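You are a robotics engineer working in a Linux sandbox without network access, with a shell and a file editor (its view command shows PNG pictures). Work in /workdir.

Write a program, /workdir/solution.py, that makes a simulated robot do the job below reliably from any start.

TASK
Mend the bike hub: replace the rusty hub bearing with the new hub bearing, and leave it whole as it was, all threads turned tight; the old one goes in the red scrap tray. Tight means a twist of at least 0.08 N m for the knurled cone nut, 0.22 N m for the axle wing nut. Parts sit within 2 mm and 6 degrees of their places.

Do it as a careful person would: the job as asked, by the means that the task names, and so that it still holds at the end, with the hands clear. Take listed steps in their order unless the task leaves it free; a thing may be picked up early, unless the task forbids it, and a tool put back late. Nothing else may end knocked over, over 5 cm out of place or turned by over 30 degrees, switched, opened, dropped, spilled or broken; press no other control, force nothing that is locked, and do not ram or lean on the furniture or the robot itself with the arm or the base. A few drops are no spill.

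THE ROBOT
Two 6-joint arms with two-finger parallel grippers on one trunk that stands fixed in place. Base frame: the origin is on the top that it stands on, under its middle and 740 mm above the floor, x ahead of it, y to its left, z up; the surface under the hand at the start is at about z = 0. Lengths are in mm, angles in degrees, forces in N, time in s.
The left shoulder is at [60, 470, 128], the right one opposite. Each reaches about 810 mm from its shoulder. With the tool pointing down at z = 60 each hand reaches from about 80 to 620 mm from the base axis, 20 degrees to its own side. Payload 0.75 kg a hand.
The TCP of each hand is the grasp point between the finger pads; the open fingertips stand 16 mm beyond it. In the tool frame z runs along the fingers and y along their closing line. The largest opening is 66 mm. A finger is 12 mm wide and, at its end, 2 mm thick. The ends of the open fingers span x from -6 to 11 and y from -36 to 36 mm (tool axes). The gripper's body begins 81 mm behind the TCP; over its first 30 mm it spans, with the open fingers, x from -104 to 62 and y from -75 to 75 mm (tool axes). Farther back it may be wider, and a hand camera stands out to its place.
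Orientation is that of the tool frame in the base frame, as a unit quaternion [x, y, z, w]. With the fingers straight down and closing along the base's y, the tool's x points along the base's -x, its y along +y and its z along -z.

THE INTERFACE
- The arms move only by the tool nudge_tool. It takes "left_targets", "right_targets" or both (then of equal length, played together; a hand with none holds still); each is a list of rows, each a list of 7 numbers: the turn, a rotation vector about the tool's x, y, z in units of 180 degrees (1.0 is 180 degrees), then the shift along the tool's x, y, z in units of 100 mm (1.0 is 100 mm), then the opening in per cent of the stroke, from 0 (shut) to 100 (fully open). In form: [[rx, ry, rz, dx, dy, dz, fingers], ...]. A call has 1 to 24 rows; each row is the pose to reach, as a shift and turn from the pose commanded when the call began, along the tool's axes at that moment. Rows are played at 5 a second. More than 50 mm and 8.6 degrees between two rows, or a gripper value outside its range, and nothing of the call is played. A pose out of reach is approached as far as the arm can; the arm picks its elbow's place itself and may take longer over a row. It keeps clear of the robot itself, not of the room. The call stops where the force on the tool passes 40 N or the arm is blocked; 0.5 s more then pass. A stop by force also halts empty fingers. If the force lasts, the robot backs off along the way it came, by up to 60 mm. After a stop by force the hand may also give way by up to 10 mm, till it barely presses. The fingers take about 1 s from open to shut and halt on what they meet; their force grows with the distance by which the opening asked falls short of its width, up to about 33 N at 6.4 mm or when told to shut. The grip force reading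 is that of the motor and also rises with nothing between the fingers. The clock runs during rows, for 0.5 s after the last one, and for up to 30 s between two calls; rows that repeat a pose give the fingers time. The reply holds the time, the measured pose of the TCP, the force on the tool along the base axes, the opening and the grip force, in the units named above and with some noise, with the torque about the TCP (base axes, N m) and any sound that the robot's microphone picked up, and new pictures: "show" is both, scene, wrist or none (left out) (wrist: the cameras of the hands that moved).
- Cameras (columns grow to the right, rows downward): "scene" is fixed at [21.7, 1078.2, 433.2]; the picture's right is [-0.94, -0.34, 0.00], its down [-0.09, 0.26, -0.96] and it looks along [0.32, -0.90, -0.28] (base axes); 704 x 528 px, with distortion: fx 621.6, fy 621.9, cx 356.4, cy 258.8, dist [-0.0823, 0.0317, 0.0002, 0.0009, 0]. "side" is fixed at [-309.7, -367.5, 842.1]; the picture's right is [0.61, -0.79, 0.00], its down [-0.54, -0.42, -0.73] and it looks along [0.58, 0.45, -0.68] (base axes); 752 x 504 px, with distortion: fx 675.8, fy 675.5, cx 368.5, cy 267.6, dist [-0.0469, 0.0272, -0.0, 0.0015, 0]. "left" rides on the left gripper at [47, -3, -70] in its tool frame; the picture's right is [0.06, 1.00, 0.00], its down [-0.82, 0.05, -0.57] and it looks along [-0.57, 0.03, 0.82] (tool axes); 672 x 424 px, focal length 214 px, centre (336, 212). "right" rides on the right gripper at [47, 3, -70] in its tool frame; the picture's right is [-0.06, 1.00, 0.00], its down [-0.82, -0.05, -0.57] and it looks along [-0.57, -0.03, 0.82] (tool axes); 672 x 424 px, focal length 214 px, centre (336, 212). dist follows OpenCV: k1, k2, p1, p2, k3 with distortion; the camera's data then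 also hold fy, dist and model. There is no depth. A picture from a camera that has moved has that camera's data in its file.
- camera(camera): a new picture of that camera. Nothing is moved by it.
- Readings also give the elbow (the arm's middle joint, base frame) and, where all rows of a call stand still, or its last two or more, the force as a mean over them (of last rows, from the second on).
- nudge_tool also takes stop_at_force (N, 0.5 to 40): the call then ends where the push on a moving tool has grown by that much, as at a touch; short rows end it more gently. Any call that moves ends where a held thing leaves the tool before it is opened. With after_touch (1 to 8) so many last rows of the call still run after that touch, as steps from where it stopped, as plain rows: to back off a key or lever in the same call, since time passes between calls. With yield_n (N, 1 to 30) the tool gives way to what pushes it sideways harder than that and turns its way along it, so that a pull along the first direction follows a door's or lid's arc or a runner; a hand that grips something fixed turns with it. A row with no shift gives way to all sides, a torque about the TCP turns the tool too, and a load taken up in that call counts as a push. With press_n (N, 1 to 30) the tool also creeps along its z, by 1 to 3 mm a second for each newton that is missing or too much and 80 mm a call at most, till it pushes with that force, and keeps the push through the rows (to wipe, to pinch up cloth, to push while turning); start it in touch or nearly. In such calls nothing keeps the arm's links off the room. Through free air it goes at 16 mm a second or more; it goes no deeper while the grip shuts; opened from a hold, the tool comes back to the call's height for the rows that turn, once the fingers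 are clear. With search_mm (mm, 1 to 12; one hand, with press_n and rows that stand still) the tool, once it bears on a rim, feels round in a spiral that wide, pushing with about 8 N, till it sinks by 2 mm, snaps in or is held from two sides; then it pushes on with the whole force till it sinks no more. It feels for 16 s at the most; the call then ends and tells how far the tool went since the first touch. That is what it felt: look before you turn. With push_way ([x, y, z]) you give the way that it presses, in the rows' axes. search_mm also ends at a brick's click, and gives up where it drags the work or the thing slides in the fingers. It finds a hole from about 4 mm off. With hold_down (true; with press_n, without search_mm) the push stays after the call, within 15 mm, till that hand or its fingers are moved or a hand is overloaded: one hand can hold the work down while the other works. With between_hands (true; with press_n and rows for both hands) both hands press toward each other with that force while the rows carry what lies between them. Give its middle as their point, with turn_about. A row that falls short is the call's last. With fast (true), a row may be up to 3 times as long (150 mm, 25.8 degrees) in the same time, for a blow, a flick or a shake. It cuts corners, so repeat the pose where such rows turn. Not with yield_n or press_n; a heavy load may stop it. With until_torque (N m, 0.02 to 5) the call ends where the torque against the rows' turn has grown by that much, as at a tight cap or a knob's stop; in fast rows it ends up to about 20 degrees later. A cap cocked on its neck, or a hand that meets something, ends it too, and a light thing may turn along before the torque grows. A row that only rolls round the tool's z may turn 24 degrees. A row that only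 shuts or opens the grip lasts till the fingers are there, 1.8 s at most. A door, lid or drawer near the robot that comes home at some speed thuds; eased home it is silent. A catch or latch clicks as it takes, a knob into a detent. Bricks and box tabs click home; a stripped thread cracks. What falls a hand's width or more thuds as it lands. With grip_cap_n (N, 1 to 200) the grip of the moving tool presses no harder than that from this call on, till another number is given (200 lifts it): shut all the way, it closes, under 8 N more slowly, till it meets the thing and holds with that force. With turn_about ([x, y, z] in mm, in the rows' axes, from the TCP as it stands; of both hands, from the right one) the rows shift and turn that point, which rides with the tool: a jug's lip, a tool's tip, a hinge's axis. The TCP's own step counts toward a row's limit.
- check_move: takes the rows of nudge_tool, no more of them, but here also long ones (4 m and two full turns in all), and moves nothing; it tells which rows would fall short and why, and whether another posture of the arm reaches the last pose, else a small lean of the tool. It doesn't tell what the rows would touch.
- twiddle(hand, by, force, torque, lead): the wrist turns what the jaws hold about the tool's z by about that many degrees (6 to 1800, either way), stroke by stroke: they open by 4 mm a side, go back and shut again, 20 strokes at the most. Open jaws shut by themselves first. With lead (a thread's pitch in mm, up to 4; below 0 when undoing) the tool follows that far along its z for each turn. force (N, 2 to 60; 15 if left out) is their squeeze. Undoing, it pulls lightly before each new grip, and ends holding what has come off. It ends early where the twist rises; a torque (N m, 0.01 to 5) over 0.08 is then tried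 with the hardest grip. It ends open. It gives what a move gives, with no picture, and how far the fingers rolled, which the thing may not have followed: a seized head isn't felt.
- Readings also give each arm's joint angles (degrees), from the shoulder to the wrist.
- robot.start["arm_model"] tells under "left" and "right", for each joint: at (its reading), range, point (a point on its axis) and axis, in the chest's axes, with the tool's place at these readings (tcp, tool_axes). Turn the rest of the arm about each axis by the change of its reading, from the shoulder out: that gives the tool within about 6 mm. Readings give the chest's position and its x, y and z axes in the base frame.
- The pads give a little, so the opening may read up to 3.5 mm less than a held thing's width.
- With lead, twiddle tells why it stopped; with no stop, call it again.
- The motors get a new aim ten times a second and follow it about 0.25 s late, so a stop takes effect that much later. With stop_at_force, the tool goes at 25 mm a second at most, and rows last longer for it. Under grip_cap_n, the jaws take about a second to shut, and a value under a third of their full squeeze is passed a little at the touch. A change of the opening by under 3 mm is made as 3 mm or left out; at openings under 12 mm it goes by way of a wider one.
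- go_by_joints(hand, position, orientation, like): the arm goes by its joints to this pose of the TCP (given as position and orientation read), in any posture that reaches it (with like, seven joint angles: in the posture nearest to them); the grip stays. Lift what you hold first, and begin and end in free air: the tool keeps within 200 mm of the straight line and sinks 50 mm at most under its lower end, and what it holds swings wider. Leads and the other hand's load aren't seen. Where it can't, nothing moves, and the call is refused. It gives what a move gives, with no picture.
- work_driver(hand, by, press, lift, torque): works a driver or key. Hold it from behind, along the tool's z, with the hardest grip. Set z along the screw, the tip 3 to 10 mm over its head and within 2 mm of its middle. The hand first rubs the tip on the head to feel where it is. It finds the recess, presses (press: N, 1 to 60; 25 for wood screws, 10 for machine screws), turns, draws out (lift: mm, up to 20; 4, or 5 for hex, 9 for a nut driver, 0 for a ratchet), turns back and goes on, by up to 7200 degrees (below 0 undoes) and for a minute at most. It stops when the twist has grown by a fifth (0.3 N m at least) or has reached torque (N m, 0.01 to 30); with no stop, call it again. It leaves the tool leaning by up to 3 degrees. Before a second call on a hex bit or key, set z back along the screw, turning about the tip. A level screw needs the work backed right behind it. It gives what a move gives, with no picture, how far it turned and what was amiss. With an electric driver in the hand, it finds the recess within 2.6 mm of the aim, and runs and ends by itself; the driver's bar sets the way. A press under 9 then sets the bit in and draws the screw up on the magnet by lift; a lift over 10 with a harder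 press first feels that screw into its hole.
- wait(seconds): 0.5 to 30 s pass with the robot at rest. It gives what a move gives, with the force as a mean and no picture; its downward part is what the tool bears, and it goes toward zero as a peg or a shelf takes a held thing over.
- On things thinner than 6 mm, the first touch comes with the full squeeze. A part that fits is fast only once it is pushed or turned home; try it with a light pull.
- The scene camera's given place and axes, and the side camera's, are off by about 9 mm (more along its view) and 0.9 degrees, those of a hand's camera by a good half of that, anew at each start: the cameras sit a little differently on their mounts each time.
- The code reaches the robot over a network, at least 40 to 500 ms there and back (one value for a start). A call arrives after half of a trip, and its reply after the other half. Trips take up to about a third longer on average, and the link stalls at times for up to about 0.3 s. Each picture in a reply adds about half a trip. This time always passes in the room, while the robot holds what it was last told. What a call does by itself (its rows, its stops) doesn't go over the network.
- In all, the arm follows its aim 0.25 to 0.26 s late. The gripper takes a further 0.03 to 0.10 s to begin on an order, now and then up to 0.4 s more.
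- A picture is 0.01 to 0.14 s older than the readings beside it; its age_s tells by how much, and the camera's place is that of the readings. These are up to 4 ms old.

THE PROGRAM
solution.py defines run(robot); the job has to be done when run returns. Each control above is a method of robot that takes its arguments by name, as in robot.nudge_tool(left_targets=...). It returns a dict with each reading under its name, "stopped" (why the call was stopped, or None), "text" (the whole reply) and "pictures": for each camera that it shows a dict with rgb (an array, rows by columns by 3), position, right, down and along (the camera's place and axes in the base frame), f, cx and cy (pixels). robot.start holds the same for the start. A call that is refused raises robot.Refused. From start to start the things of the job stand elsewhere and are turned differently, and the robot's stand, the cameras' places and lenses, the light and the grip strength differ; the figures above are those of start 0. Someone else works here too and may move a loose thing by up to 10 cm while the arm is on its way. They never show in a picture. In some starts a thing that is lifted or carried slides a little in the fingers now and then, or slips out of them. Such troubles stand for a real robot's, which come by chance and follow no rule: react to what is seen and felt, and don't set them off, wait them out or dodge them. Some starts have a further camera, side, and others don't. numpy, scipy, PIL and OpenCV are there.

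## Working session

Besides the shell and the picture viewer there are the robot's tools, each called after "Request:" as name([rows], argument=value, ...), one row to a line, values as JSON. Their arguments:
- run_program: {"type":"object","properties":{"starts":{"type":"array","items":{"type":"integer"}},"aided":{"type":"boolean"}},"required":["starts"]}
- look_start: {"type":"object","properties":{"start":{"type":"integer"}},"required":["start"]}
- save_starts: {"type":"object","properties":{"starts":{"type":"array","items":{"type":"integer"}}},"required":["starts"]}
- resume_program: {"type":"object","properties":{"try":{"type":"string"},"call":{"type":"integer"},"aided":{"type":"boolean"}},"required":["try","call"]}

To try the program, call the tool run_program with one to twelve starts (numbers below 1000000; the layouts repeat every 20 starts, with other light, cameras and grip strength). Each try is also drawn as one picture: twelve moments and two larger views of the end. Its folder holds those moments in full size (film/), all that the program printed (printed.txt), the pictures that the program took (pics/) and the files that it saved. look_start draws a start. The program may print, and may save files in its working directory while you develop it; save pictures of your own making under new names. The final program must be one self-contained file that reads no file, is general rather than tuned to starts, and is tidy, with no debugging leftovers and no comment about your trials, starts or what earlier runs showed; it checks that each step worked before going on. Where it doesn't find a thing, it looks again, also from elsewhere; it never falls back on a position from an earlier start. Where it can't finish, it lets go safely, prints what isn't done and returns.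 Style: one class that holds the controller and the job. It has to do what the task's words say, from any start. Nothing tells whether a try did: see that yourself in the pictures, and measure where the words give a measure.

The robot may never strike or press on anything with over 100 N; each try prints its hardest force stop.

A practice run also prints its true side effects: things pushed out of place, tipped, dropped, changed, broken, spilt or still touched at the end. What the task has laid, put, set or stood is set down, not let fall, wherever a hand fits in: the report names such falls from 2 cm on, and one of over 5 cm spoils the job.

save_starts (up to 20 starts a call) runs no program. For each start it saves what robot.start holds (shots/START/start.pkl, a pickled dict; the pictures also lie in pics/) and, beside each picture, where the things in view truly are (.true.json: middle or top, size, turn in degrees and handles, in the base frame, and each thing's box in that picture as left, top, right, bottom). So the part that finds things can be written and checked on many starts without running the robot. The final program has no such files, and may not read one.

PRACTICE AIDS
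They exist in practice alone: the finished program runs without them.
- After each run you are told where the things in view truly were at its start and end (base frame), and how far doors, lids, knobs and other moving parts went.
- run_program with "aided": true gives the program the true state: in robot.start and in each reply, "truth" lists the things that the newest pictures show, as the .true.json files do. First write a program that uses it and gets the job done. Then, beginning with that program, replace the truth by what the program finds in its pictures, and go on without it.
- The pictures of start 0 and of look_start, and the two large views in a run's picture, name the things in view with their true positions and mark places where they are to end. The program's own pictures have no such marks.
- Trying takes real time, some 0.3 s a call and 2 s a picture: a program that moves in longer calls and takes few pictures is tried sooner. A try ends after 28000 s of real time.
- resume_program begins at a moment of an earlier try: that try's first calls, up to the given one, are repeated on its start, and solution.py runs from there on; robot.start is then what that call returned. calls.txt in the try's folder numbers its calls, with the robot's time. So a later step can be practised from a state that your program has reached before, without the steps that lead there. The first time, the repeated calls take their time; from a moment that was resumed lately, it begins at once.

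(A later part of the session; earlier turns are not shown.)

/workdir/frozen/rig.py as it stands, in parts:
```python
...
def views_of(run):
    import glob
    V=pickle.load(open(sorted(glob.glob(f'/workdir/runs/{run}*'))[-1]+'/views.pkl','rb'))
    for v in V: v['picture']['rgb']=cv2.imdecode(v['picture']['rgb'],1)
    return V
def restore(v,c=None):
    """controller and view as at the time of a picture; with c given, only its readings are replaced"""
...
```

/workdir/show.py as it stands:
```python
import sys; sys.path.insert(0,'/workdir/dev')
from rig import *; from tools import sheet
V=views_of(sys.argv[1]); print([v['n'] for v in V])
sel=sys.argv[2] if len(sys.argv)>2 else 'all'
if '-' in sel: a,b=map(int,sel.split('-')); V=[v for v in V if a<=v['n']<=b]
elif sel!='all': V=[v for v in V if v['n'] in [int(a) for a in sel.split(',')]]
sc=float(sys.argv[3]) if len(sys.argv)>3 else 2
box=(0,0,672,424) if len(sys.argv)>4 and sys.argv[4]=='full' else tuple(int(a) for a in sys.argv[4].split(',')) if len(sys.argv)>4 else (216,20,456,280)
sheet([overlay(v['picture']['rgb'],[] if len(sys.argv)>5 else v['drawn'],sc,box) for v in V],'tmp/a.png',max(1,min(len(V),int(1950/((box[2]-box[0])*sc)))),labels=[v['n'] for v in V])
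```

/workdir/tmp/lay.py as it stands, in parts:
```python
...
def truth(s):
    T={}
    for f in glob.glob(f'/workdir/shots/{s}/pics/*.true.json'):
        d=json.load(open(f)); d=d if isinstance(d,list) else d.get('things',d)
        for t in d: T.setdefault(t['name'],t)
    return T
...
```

View /workdir/runs/037_start16/film.png

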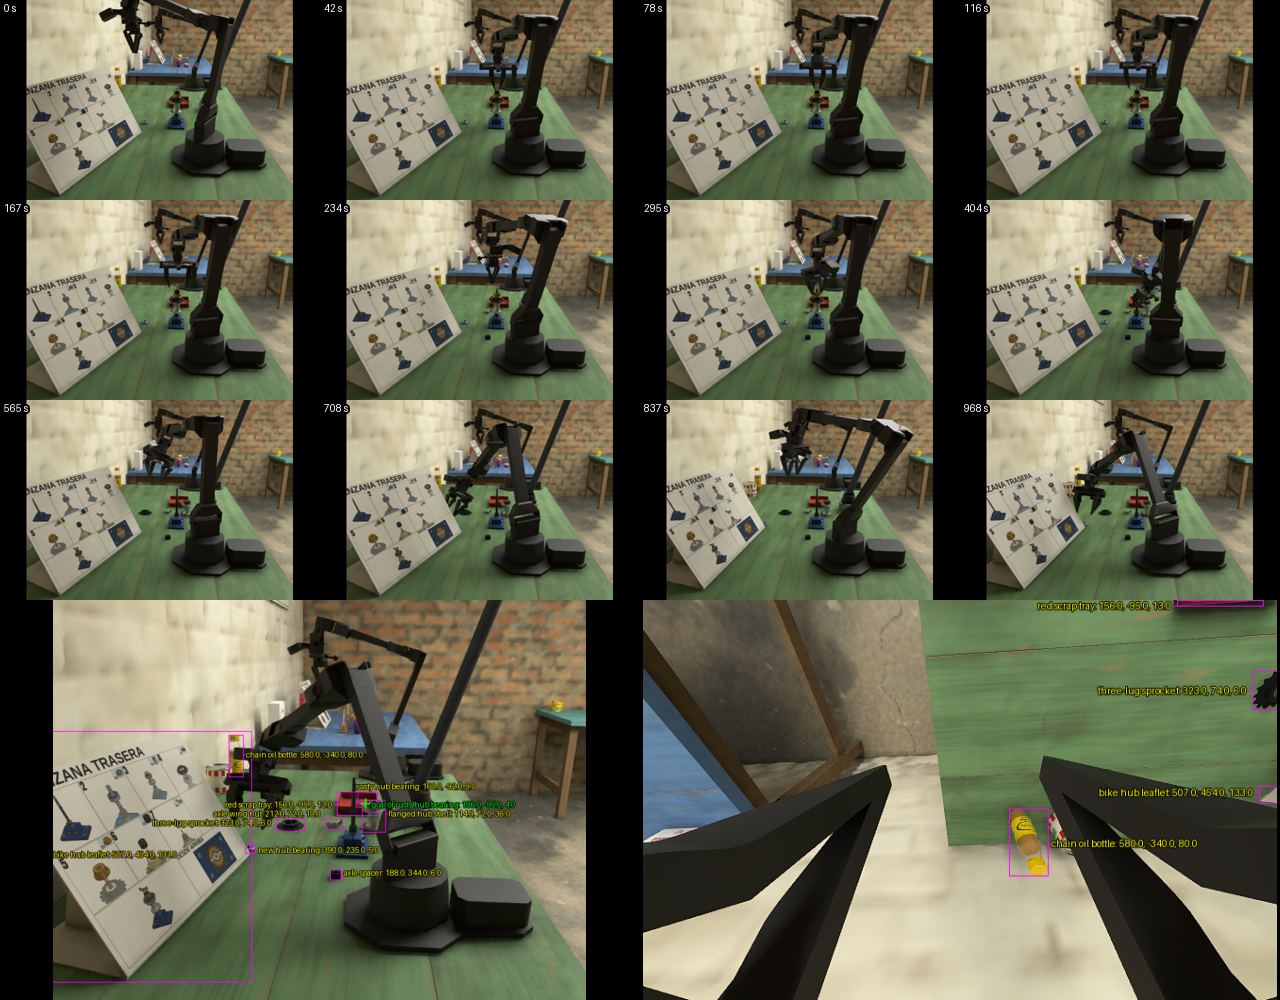

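```bash
cd /workdir; sed -n '/MARK install new 249/,$p' runs/037_start16/notes.txt | grep -v "^ \|Trace\|calibrate\|held " | cut -c1-150 | head -90; python3 - <<'EOF'
import sys; sys.path.insert(0,'dev')
from rig import *
print([v['n'] for v in views_of('037_start16') if v['n']>245])
EOF
```

```text
[249] MARK install new 249 t 475.00 wall 421 cpu 12
[250] grip new -75.00 0.00 0.00 28.20 24.58
[254] match new [288.99 207.53   0.01] 0.00 [ 0.07  0.08 -0.   -0.    0.   -0.  ] 0.04 0.00
[254] TROUBLE new the new bearing is not where it was
[262] silhouette new [370.83 228.63   7.37] 14.40 [0.79]
[262] silhouette new [222.27 134.28   1.8 ] 74.65 [0.5]
[262] silhouette new [296.49 299.73   5.98] 75.00 [0.58]
[262] silhouette new [122.25 377.54  37.01] 53.50 [0.36]
[262] silhouette new [ 16.37 -11.65  19.38] 82.66 [0.35]
[262] silhouette new [  5.5  -24.14  11.11] 85.01 [0.35]
[283] silhouette new [371.24 228.     7.  ] 23.12 [0.5]
[283] silhouette new [221.04 136.89  -1.4 ] 90.00 [0.25]
[283] silhouette new [297.03 299.77   6.39] 77.51 [0.37]
[283] silhouette new [ 532.44 -248.71   31.2 ] 87.50 [0.3]
[283] silhouette new [278.4   76.59   8.27] 74.52 [0.12]
[283] silhouette new [463.23 245.34  -3.43] 69.52 [0.28]
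[288] TROUBLE new the new bearing was not found
[297] silhouette new [371.09 228.13   7.59] 18.00 [0.75]
[297] silhouette new [223.75 135.69   3.57] 79.83 [0.47]
[297] silhouette new [296.57 299.51   5.45] 75.01 [0.58]
[297] silhouette new [124.63 376.37  38.39] 48.50 [0.36]
[297] silhouette new [ 10.47 -20.67  14.64] 87.50 [0.35]
[297] silhouette new [  0.51 -29.29   1.5 ] 87.50 [0.35]
[318] silhouette new [371.04 228.25   8.03] 23.13 [0.51]
[318] silhouette new [221.22 138.09  -1.71] 90.00 [0.25]
[318] silhouette new [296.89 299.55   7.25] 77.51 [0.37]
[318] silhouette new [ 539.04 -257.58   28.32] 85.00 [0.3]
[318] silhouette new [ 537.42 -256.67   27.52] 87.50 [0.3]
[318] silhouette new [451.68 241.79 -10.26] 72.55 [0.26]
[323] TROUBLE new the new bearing was not found
[332] silhouette new [370.79 228.62   7.52] 20.20 [0.81]
[332] silhouette new [222.98 136.79   6.35] 79.92 [0.48]
[332] silhouette new [296.43 299.     9.68] 82.50 [0.58]
[332] silhouette new [121.73 378.85  34.94] 48.50 [0.35]
[332] silhouette new [ 15.66 -15.41  24.58] 87.50 [0.33]
[332] silhouette new [315.49  84.66  10.6 ] 87.50 [0.16]
[353] silhouette new [371.13 228.11   6.5 ] 17.16 [0.51]
[353] silhouette new [221.64 138.08   2.  ] 90.00 [0.25]
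[353] silhouette new [297.83 299.42   5.78] 77.51 [0.37]
[353] silhouette new [ 536.18 -253.98   25.59] 82.51 [0.29]
[353] silhouette new [278.82  79.53  10.62] 69.52 [0.11]
[353] silhouette new [463.6  245.53  -3.58] 67.02 [0.28]
[358] TROUBLE new the new bearing was not found
[367] silhouette new [370.6  227.94   7.48] 28.60 [0.82]
[367] silhouette new [220.42 139.75  -0.4 ] 74.64 [0.5]
[367] silhouette new [291.75 310.93   7.77] 77.00 [0.58]
[367] silhouette new [122.25 381.6   33.18] 46.05 [0.35]
[367] silhouette new [ 15.22 -14.13  21.58] 82.52 [0.34]
[367] silhouette new [316.15  83.1    8.54] 87.50 [0.15]
[373] silhouette new [288.69 310.38   7.51] 56.54 [0.49]
[373] MARK install new 373 t 757.80 wall 636 cpu 37
[373] grip new -21.95 48.54 8.00 28.20 -2.00
[374] TROUBLE new stopped in row 23 (left hand): the force on the tool passed its limit at 40 N (the readings are from after the stop); the commanded 
[380] silhouette new [372.17 228.49   3.09] 18.66 [0.8]
[380] silhouette new [473.29 220.58  65.67] 82.52 [0.52]
[380] silhouette new [370.77 266.36   2.53] 64.30 [0.55]
[380] silhouette new [432.05 237.66  11.78] 77.01 [0.46]
[380] silhouette new [30.38 56.73 44.85] 82.52 [0.25]
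[380] silhouette new [221.9  145.07   1.39] 77.01 [0.18]
[401] silhouette new [372.29 228.16   4.78] 18.34 [0.5]
[401] silhouette new [376.83 256.24   5.02] 77.01 [0.34]
[401] silhouette new [497.79 219.07  37.27] 69.52 [0.28]
[401] silhouette new [ 540.75 -260.47   17.61] 87.50 [0.27]
[401] silhouette new [222.52 134.67  -2.99] 82.50 [0.15]
[401] silhouette new [ -3.61 -33.17   0.2 ] 82.00 [0.2]
[406] TROUBLE new the new bearing was not found
[413] silhouette new [372.   227.75   3.4 ] 20.45 [0.77]
[413] silhouette new [475.42 220.84  56.91] 82.50 [0.52]
[413] silhouette new [369.8  266.05   2.73] 67.52 [0.55]
[413] silhouette new [430.46 238.18  13.19] 74.51 [0.46]
[413] silhouette new [27.32 62.17 39.92] 36.30 [0.24]
[413] silhouette new [15.44  5.33  8.66] 90.00 [0.24]
[434] silhouette new [372.54 228.2    4.72] 20.63 [0.48]
[434] silhouette new [376.93 255.91   4.76] 74.52 [0.34]
[434] silhouette new [504.65 218.79  33.58] 74.50 [0.27]
[434] silhouette new [ 544.34 -265.9    16.3 ] 87.50 [0.27]
[434] silhouette new [ 7.31 32.64  7.88] 69.54 [0.24]
[434] silhouette new [222.27 135.08  -2.96] 84.55 [0.16]
[439] TROUBLE new the new bearing was not found
[446] silhouette new [371.81 227.94   3.58] 18.17 [0.82]
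[446] silhouette new [474.94 219.92  60.7 ] 82.51 [0.52]
[446] silhouette new [378.41 255.49   0.34] 69.52 [0.51]
[446] silhouette new [220.78 140.07   8.5 ] 82.13 [0.19]
[446] silhouette new [29.08 58.59 43.12] 36.00 [0.24]
[446] silhouette new [170.26 239.45   8.31] 85.00 [0.16]
[466] silhouette new [371.87 227.81   5.2 ] 23.11 [0.49]
[466] silhouette new [377.21 256.05   5.45] 77.01 [0.34]
[466] silhouette new [493.38 220.25  37.09] 75.11 [0.29]
[466] silhouette new [ 539.88 -259.24   23.66] 87.50 [0.27]
[466] silhouette new [221.15 136.59   3.21] 87.53 [0.16]
[249, 254, 258, 260, 262, 264, 266, 269, 271, 273, 277, 281, 283, 286, 288, 293, 295, 297, 299, 301, 304, 306, 308, 312, 316, 318, 321, 323, 328, 330, 332, 334, 336, 339, 341, 343, 347, 351, 353, 356, 358, 363, 365, 367, 369, 371, 373, 378, 380, 382, 384, 387, 389, 391, 395, 399, 401, 404, 406, 411, 413, 415, 417, 420, 422, 424, 428, 432, 434, 437, 439, 444, 446, 448, 450, 452, 454, 456, 460, 464, 466, 469, 471]
```

```bash
cd /workdir; sed -n '295,312p;384,388p;898,906p' runs/037_start6/trace.txt | cut -c1-420; awk '{print $2}' runs/037_start6/trace.txt | sort | uniq -c; sed -n '/MARK remove shell 295/,/MARK remove old/p' runs/037_start6/notes.txt | cut -c1-150 | head -50
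```

```text
295 nudge_tool t=364.4 w=339 {'left_targets': 1, 'show': 'wrist'} p=[261.3, 290.1, 54.1] F=[0.6, -0.8, -7.2] M=[-0.2, -0.32, -0.05] gap=58.3,0.1 q=[42.3, -5.7, 0.0, 132.2, -0.8, 53.6, -122.1] []
296 nudge_tool t=370.3 w=342 {'left_targets': 24} p=[213.8, 50.6, 164.0] F=[0.6, -3.0, 5.0] M=[0.38, 0.1, 0.01] gap=50.2,0.0 q=[70.5, 18.4, 0.0, 77.4, -1.5, 85.0, -17.6] []
297 nudge_tool t=371.1 w=343 {'left_targets': 1, 'show': 'wrist'} p=[213.8, 50.7, 163.8] F=[1.6, -2.5, 5.2] M=[0.33, 0.09, 0.02] gap=50.2,0.2 q=[70.5, 18.4, 0.0, 77.4, -1.5, 85.0, -17.6] []
298 nudge_tool t=372.8 w=344 {'left_targets': 4} p=[213.7, 51.6, 136.8] F=[0.3, -2.2, 5.6] M=[0.37, 0.06, -0.05] gap=50.2,0.2 q=[70.3, 19.1, 0.0, 81.7, -1.0, 80.3, -10.8] []
299 nudge_tool t=373.6 w=345 {'left_targets': 1, 'show': 'wrist'} p=[213.7, 51.7, 136.5] F=[0.5, -2.4, 5.3] M=[0.4, 0.04, -0.02] gap=50.2,0.1 q=[70.3, 19.1, 0.0, 81.7, -1.0, 80.3, -10.8] []
300 nudge_tool t=374.6 w=346 {'left_targets': 1} p=[214.1, 51.6, 132.8] F=[1.5, -5.0, 4.7] M=[0.34, 0.21, 0.02] gap=50.2,0.1 q=[70.3, 19.1, 0.0, 82.4, -1.1, 79.3, -10.4] []
301 nudge_tool t=376.1 w=348 {'left_targets': 1} p=[214.1, 51.2, 131.1] F=[2.6, -6.8, 4.4] M=[0.35, 0.26, 0.0] gap=40.2,33.0 q=[70.3, 19.1, 0.0, 82.7, -1.0, 78.8, -10.1] []
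302 nudge_tool t=377.1 w=350 {'left_targets': 2} p=[214.4, 51.4, 131.1] F=[2.0, -6.5, 0.7] M=[0.27, 0.1, -0.02] gap=50.2,0.0 q=[70.3, 19.1, 0.0, 82.7, -1.2, 78.7, -10.1] []
303 nudge_tool t=378.8 w=350 {'left_targets': 5} p=[215.2, 51.2, 168.4] F=[-0.6, 1.3, -6.5] M=[-0.37, -0.01, -0.02] gap=50.2,0.1 q=[70.3, 18.0, 0.0, 77.1, -1.4, 85.4, -10.1] []
304 nudge_tool t=380.8 w=352 {'left_targets': 7} p=[194.7, 105.2, 214.3] F=[3.7, -11.5, 4.1] M=[0.31, 0.22, 0.01] gap=65.9,0.1 q=[70.0, -9.8, 0.0, 107.1, -0.5, 57.9, 2.5] []
305 nudge_tool t=381.7 w=353 {'left_targets': 1, 'show': 'wrist'} p=[194.3, 105.1, 213.8] F=[4.4, -10.8, 3.9] M=[0.32, 0.19, -0.01] gap=65.9,0.0 q=[70.0, -9.8, 0.0, 107.2, -0.5, 57.8, 2.5] []
306 nudge_tool t=384.6 w=355 {'left_targets': 7} p=[213.7, 49.2, 166.1] F=[1.7, -2.1, 4.8] M=[0.3, 0.12, 0.01] gap=50.0,0.0 q=[70.5, 18.5, 0.0, 76.9, -1.1, 85.3, -7.7] []
307 nudge_tool t=385.5 w=356 {'left_targets': 1, 'show': 'wrist'} p=[213.7, 49.2, 165.8] F=[2.1, -2.7, 5.5] M=[0.36, 0.16, 0.0] gap=50.0,0.1 q=[70.5, 18.5, 0.0, 76.9, -1.1, 85.3, -7.7] []
308 nudge_tool t=387.1 w=357 {'left_targets': 4} p=[214.7, 51.4, 136.1] F=[0.6, -1.7, 5.1] M=[0.36, 0.06, 0.01] gap=50.0,0.1 q=[70.0, 19.2, 0.0, 81.6, -0.7, 80.1, -9.5] []
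309 nudge_tool t=388.0 w=358 {'left_targets': 1, 'show': 'wrist'} p=[214.6, 51.4, 135.8] F=[0.1, -1.9, 4.7] M=[0.37, 0.05, 0.02] gap=50.0,0.1 q=[70.0, 19.2, 0.0, 81.6, -0.7, 80.1, -9.5] []
310 nudge_tool t=388.9 w=358 {'left_targets': 1} p=[215.1, 51.0, 134.1] F=[0.6, -0.5, 5.1] M=[0.36, 0.09, -0.03] gap=50.0,0.0 q=[70.0, 19.3, 0.0, 81.7, -0.7, 80.0, -9.5] []
311 nudge_tool t=390.5 w=361 {'left_targets': 1} p=[214.0, 51.0, 131.1] F=[4.1, -7.8, 6.5] M=[0.39, 0.01, 0.01] gap=40.2,32.8 q=[70.2, 19.3, 0.0, 82.3, -0.8, 79.2, -9.3] []
312 nudge_tool t=391.5 w=362 {'left_targets': 2} p=[214.4, 50.5, 130.7] F=[4.0, -8.3, 4.5] M=[0.29, 0.17, -0.01] gap=50.2,0.0 q=[70.2, 19.3, 0.0, 82.4, -0.8, 78.9, -9.3] []
384 nudge_tool t=548.4 w=521 {'left_targets': 4} p=[146.2, -96.5, 40.1] F=[0.0, -1.7, 5.3] M=[0.19, 0.09, 0.18] gap=28.1,32.4 q=[93.5, 51.7, 0.0, 51.4, -37.7, 80.8, 102.2] []
385 nudge_tool t=549.2 w=522 {'left_targets': 1} p=[145.9, -93.7, 32.9] F=[1.2, 4.3, 2.2] M=[-0.3, -0.04, -0.21] gap=28.1,33.2 q=[93.5, 52.2, 0.0, 51.7, -37.4, 81.0, 102.0] []
386 nudge_tool t=550.5 w=523 {'left_targets': 4} p=[146.3, -94.2, 30.5] F=[-1.0, -4.6, 3.9] M=[0.27, 0.06, 0.22] gap=28.1,33.4 q=[93.5, 52.5, 0.0, 51.7, -37.7, 80.8, 102.4] ["left hand out of reach, approached as far as the arm can: row 3 (row 3: the arm would meet the robot's body; short by 5.0 mm and 0.0 degrees)"]
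387 nudge_tool t=551.9 w=524 {'left_targets': 4} p=[146.7, -90.9, 46.8] F=[0.2, 0.2, -6.6] M=[-0.3, -0.03, -0.23] gap=28.1,32.9 q=[93.5, 51.4, 0.0, 50.7, -37.5, 83.3, 99.9] []
388 check_move {'stopped': None, 'text': 'every row is in reach', 'every row is in reach': '', 'pictures': {}}
898 nudge_tool t=1093.0 w=1069 {'left_targets': 1} p=[211.2, 52.3, 174.8] F=[-0.4, -3.9, 6.7] M=[-0.1, -0.11, 0.46] gap=15.9,32.8 q=[70.3, 18.2, 0.0, 75.6, -0.5, 87.7, -92.9] []
899 nudge_tool t=1093.9 w=1070 {'left_targets': 1} p=[211.2, 52.4, 174.8] F=[-0.9, -1.1, 4.2] M=[-0.1, -0.11, 0.48] gap=15.9,33.2 q=[70.3, 18.2, 0.0, 75.6, -0.5, 87.7, -95.1] []
900 nudge_tool t=1094.7 w=1072 {'left_targets': 1} p=[211.2, 52.5, 174.8] F=[0.0, -4.5, 6.8] M=[0.1, 0.01, 0.47] gap=15.9,32.8 q=[70.3, 18.2, 0.0, 75.6, -0.5, 87.7, -97.7] []
901 nudge_tool t=1095.6 w=1073 {'left_targets': 1} p=[211.1, 52.5, 174.7] F=[-0.8, -3.7, 6.4] M=[0.06, -0.03, 0.52] gap=15.9,33.2 q=[70.3, 18.2, 0.0, 75.7, -0.5, 87.7, -99.9] []
902 nudge_tool t=1097.4 w=1075 {'left_targets': 1} p=[210.8, 52.6, 174.8] F=[-2.3, 4.7, -1.3] M=[-0.34, -0.23, -0.02] gap=59.7,0.2 q=[70.4, 18.2, 0.0, 75.7, -0.5, 87.8, -100.0] ["left hand out of reach, approached as far as the arm can: row 1 (row 1: the arm can't take that pose from this posture; short by 0.0 mm and 3.0 degrees)"]
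903 nudge_tool t=1098.5 w=1075 {'left_targets': 2} p=[210.8, 52.6, 174.9] F=[-1.4, 3.5, -1.1] M=[-0.25, -0.2, -0.01] gap=59.7,0.1 q=[70.4, 18.2, 0.0, 75.6, -0.5, 87.8, -100.0] []
904 nudge_tool t=1100.1 w=1076 {'left_targets': 5} p=[214.1, 52.4, 210.9] F=[-6.2, 14.6, -7.1] M=[-0.3, -0.16, -0.02] gap=59.7,0.1 q=[70.1, 18.7, 0.0, 68.0, -0.7, 95.3, -100.2] []
905 nudge_tool t=1104.0 w=1078 {'left_targets': 16} p=[196.1, 104.1, 214.5] F=[4.8, -9.3, 3.9] M=[0.33, 0.1, 0.0] gap=65.6,0.0 q=[69.8, -9.6, 0.0, 106.9, -0.4, 57.9, 2.2] []
906 nudge_tool t=1104.8 w=1079 {'left_targets': 1, 'show': 'wrist'} p=[196.0, 104.2, 214.4] F=[3.7, -9.6, 3.8] M=[0.32, 0.12, 0.01] gap=65.6,0.1 q=[69.8, -9.6, 0.0, 106.9, -0.4, 57.8, 2.2] []
    319 check_move
    613 nudge_tool
[295] MARK remove shell 295 t 364.40 wall 339 cpu 14
[295] grip shell -90.00 0.00 29.64
[297] match shell [220.19  51.88  56.77] 7.67 [-0.26 -0.85 -0.23 -0.01 -0.04  1.67] 0.75 1.00
[297] calibrate [-0.06  0.13 -0.32  0.01 -0.04  0.  ] 0.83
[299] calibrate [ 0.09 -0.34 -0.39  0.01 -0.04  0.  ] 0.86
[301] TROUBLE shell the fingers missed the hub shell
[305] calibrate [-0.27 -0.91 -0.76 -0.1   0.01 -0.07] 0.55
[305] match shell [219.86  52.21  57.42] 10.23 [-0.44 -0.47  0.42 -0.    0.   -3.44] 0.87 1.00
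[305] MARK remove shell 305 t 381.70 wall 353 cpu 15
[305] grip shell -79.77 0.00 26.25
[307] match shell [220.45  51.54  56.97] 9.06 [ 0.1  -0.26 -0.46  0.01 -0.01 -1.17] 0.77 1.00
[307] calibrate [ 0.18 -0.06 -0.51  0.03 -0.01 -0.01] 0.87
[309] calibrate [-0.23 -0.17 -0.5   0.05 -0.03 -0.  ] 0.89
[311] TROUBLE shell the fingers missed the hub shell
[315] calibrate [ 0.16 -0.48 -1.   -0.07  0.   -0.03] 0.54
[315] match shell [220.09  52.34  57.16] 11.16 [-0.07 -0.37  0.16 -0.    0.02 -0.89] 0.84 0.96
[315] MARK remove shell 315 t 396.10 wall 366 cpu 17
[315] grip shell 161.16 0.00 41.92
[317] match shell [219.94  51.38  57.02] 8.56 [-0.34 -0.3  -0.13  0.   -0.07  0.4 ] 0.75 1.00
[317] calibrate [-0.38 -0.1  -0.18 -0.04  0.04  0.02] 0.85
[320] calibrate [-0.19  0.19 -0.33  0.01  0.03  0.01] 0.84
[323] lifted 188.51 [-6.2, 17.3, -13.0] 33.20
[324] held shell [ 2.72  0.6  77.57] [ 0.28 -0.86 -0.27 -0.51 -0.5  -0.14] 0.83 33.20
[324] calibrate [-0.01 -0.08  0.05 -0.01  0.02  0.02] 1.00
[328] held shell [ 2.5   0.63 77.37] [ 0.08 -0.78 -0.08 -0.46 -0.32  0.47] 0.82 33.20
[330] set down shell [108.92  68.03  -0.17] 0.15 [-0.4, -7.0, 12.1]
[333] match shell [108.45  67.84  -0.55] -31.04 [-0.3  -0.4  -0.55 -0.16 -0.1  -0.91] 0.77 1.00
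[333] MARK remove old 333 t 424.70 wall 390 cpu 18
```

```bash
cd /workdir; python3 show.py 037_start16 258,260,262,264,266,373 0.95 full nodots; python3 - <<'EOF'
import sys; sys.path.insert(0,'/workdir/dev'); sys.path.insert(0,'/workdir/tmp')
from rig import *; from lay import truth
print(truth(16)['bike hub leaflet'])
V={v['n']:v for v in views_of('037_start16')}; c=restore(V[262]); print(c.axle, c.state)
im=cv2.applyColorMap((np.clip(c.heights,0,255)).astype(np.uint8).T[::-1].copy(),cv2.COLORMAP_JET); im=cv2.resize(im,None,fx=3,fy=3,interpolation=0)
P=lambda x,y:(int((x+140)/4*3),int(720-(y+400)/4*3))
cv2.circle(im,P(371,228),10,(255,255,255),1); cv2.circle(im,P(*c.axle),10,(255,255,255),1)
cv2.imwrite('tmp/b.png',im)
EOF
```

```text
[0, 2, 4, 6, 8, 10, 12, 14, 17, 80, 85, 87, 90, 103, 105, 107, 112, 114, 117, 121, 123, 128, 131, 133, 168, 170, 177, 182, 184, 186, 190, 192, 197, 199, 202, 206, 210, 216, 220, 222, 236, 240, 244, 249, 254, 258, 260, 262, 264, 266, 269, 271, 273, 277, 281, 283, 286, 288, 293, 295, 297, 299, 301, 304, 306, 308, 312, 316, 318, 321, 323, 328, 330, 332, 334, 336, 339, 341, 343, 347, 351, 353, 356, 358, 363, 365, 367, 369, 371, 373, 378, 380, 382, 384, 387, 389, 391, 395, 399, 401, 404, 406, 411, 413, 415, 417, 420, 422, 424, 428, 432, 434, 437, 439, 444, 446, 448, 450, 452, 454, 456, 460, 464, 466, 469, 471]
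{'name': 'bike hub leaflet', 'centre': [461.0, 470.0, 133.0], 'size': [420.0, 193.0, 265.0], 'yaw': -110.0, 'tilt': 0, 'foot_top_z': [0.0, 265.0], 'box': [254, 149, 400, 296]}
[139.88 198.74] [  3.23   0.36   0.13  -5.12   3.21   5.36   0.    -0.05   0.08   0.17   0.48   0.    -9.47   3.77  -2.59   0.24  -0.66   0.3   -0.    -0.    -2.03   0.39  -0.13  -0.   139.88 198.74  -1.75   0.     0.     0.    -0.
   0.    -0.  ]
```

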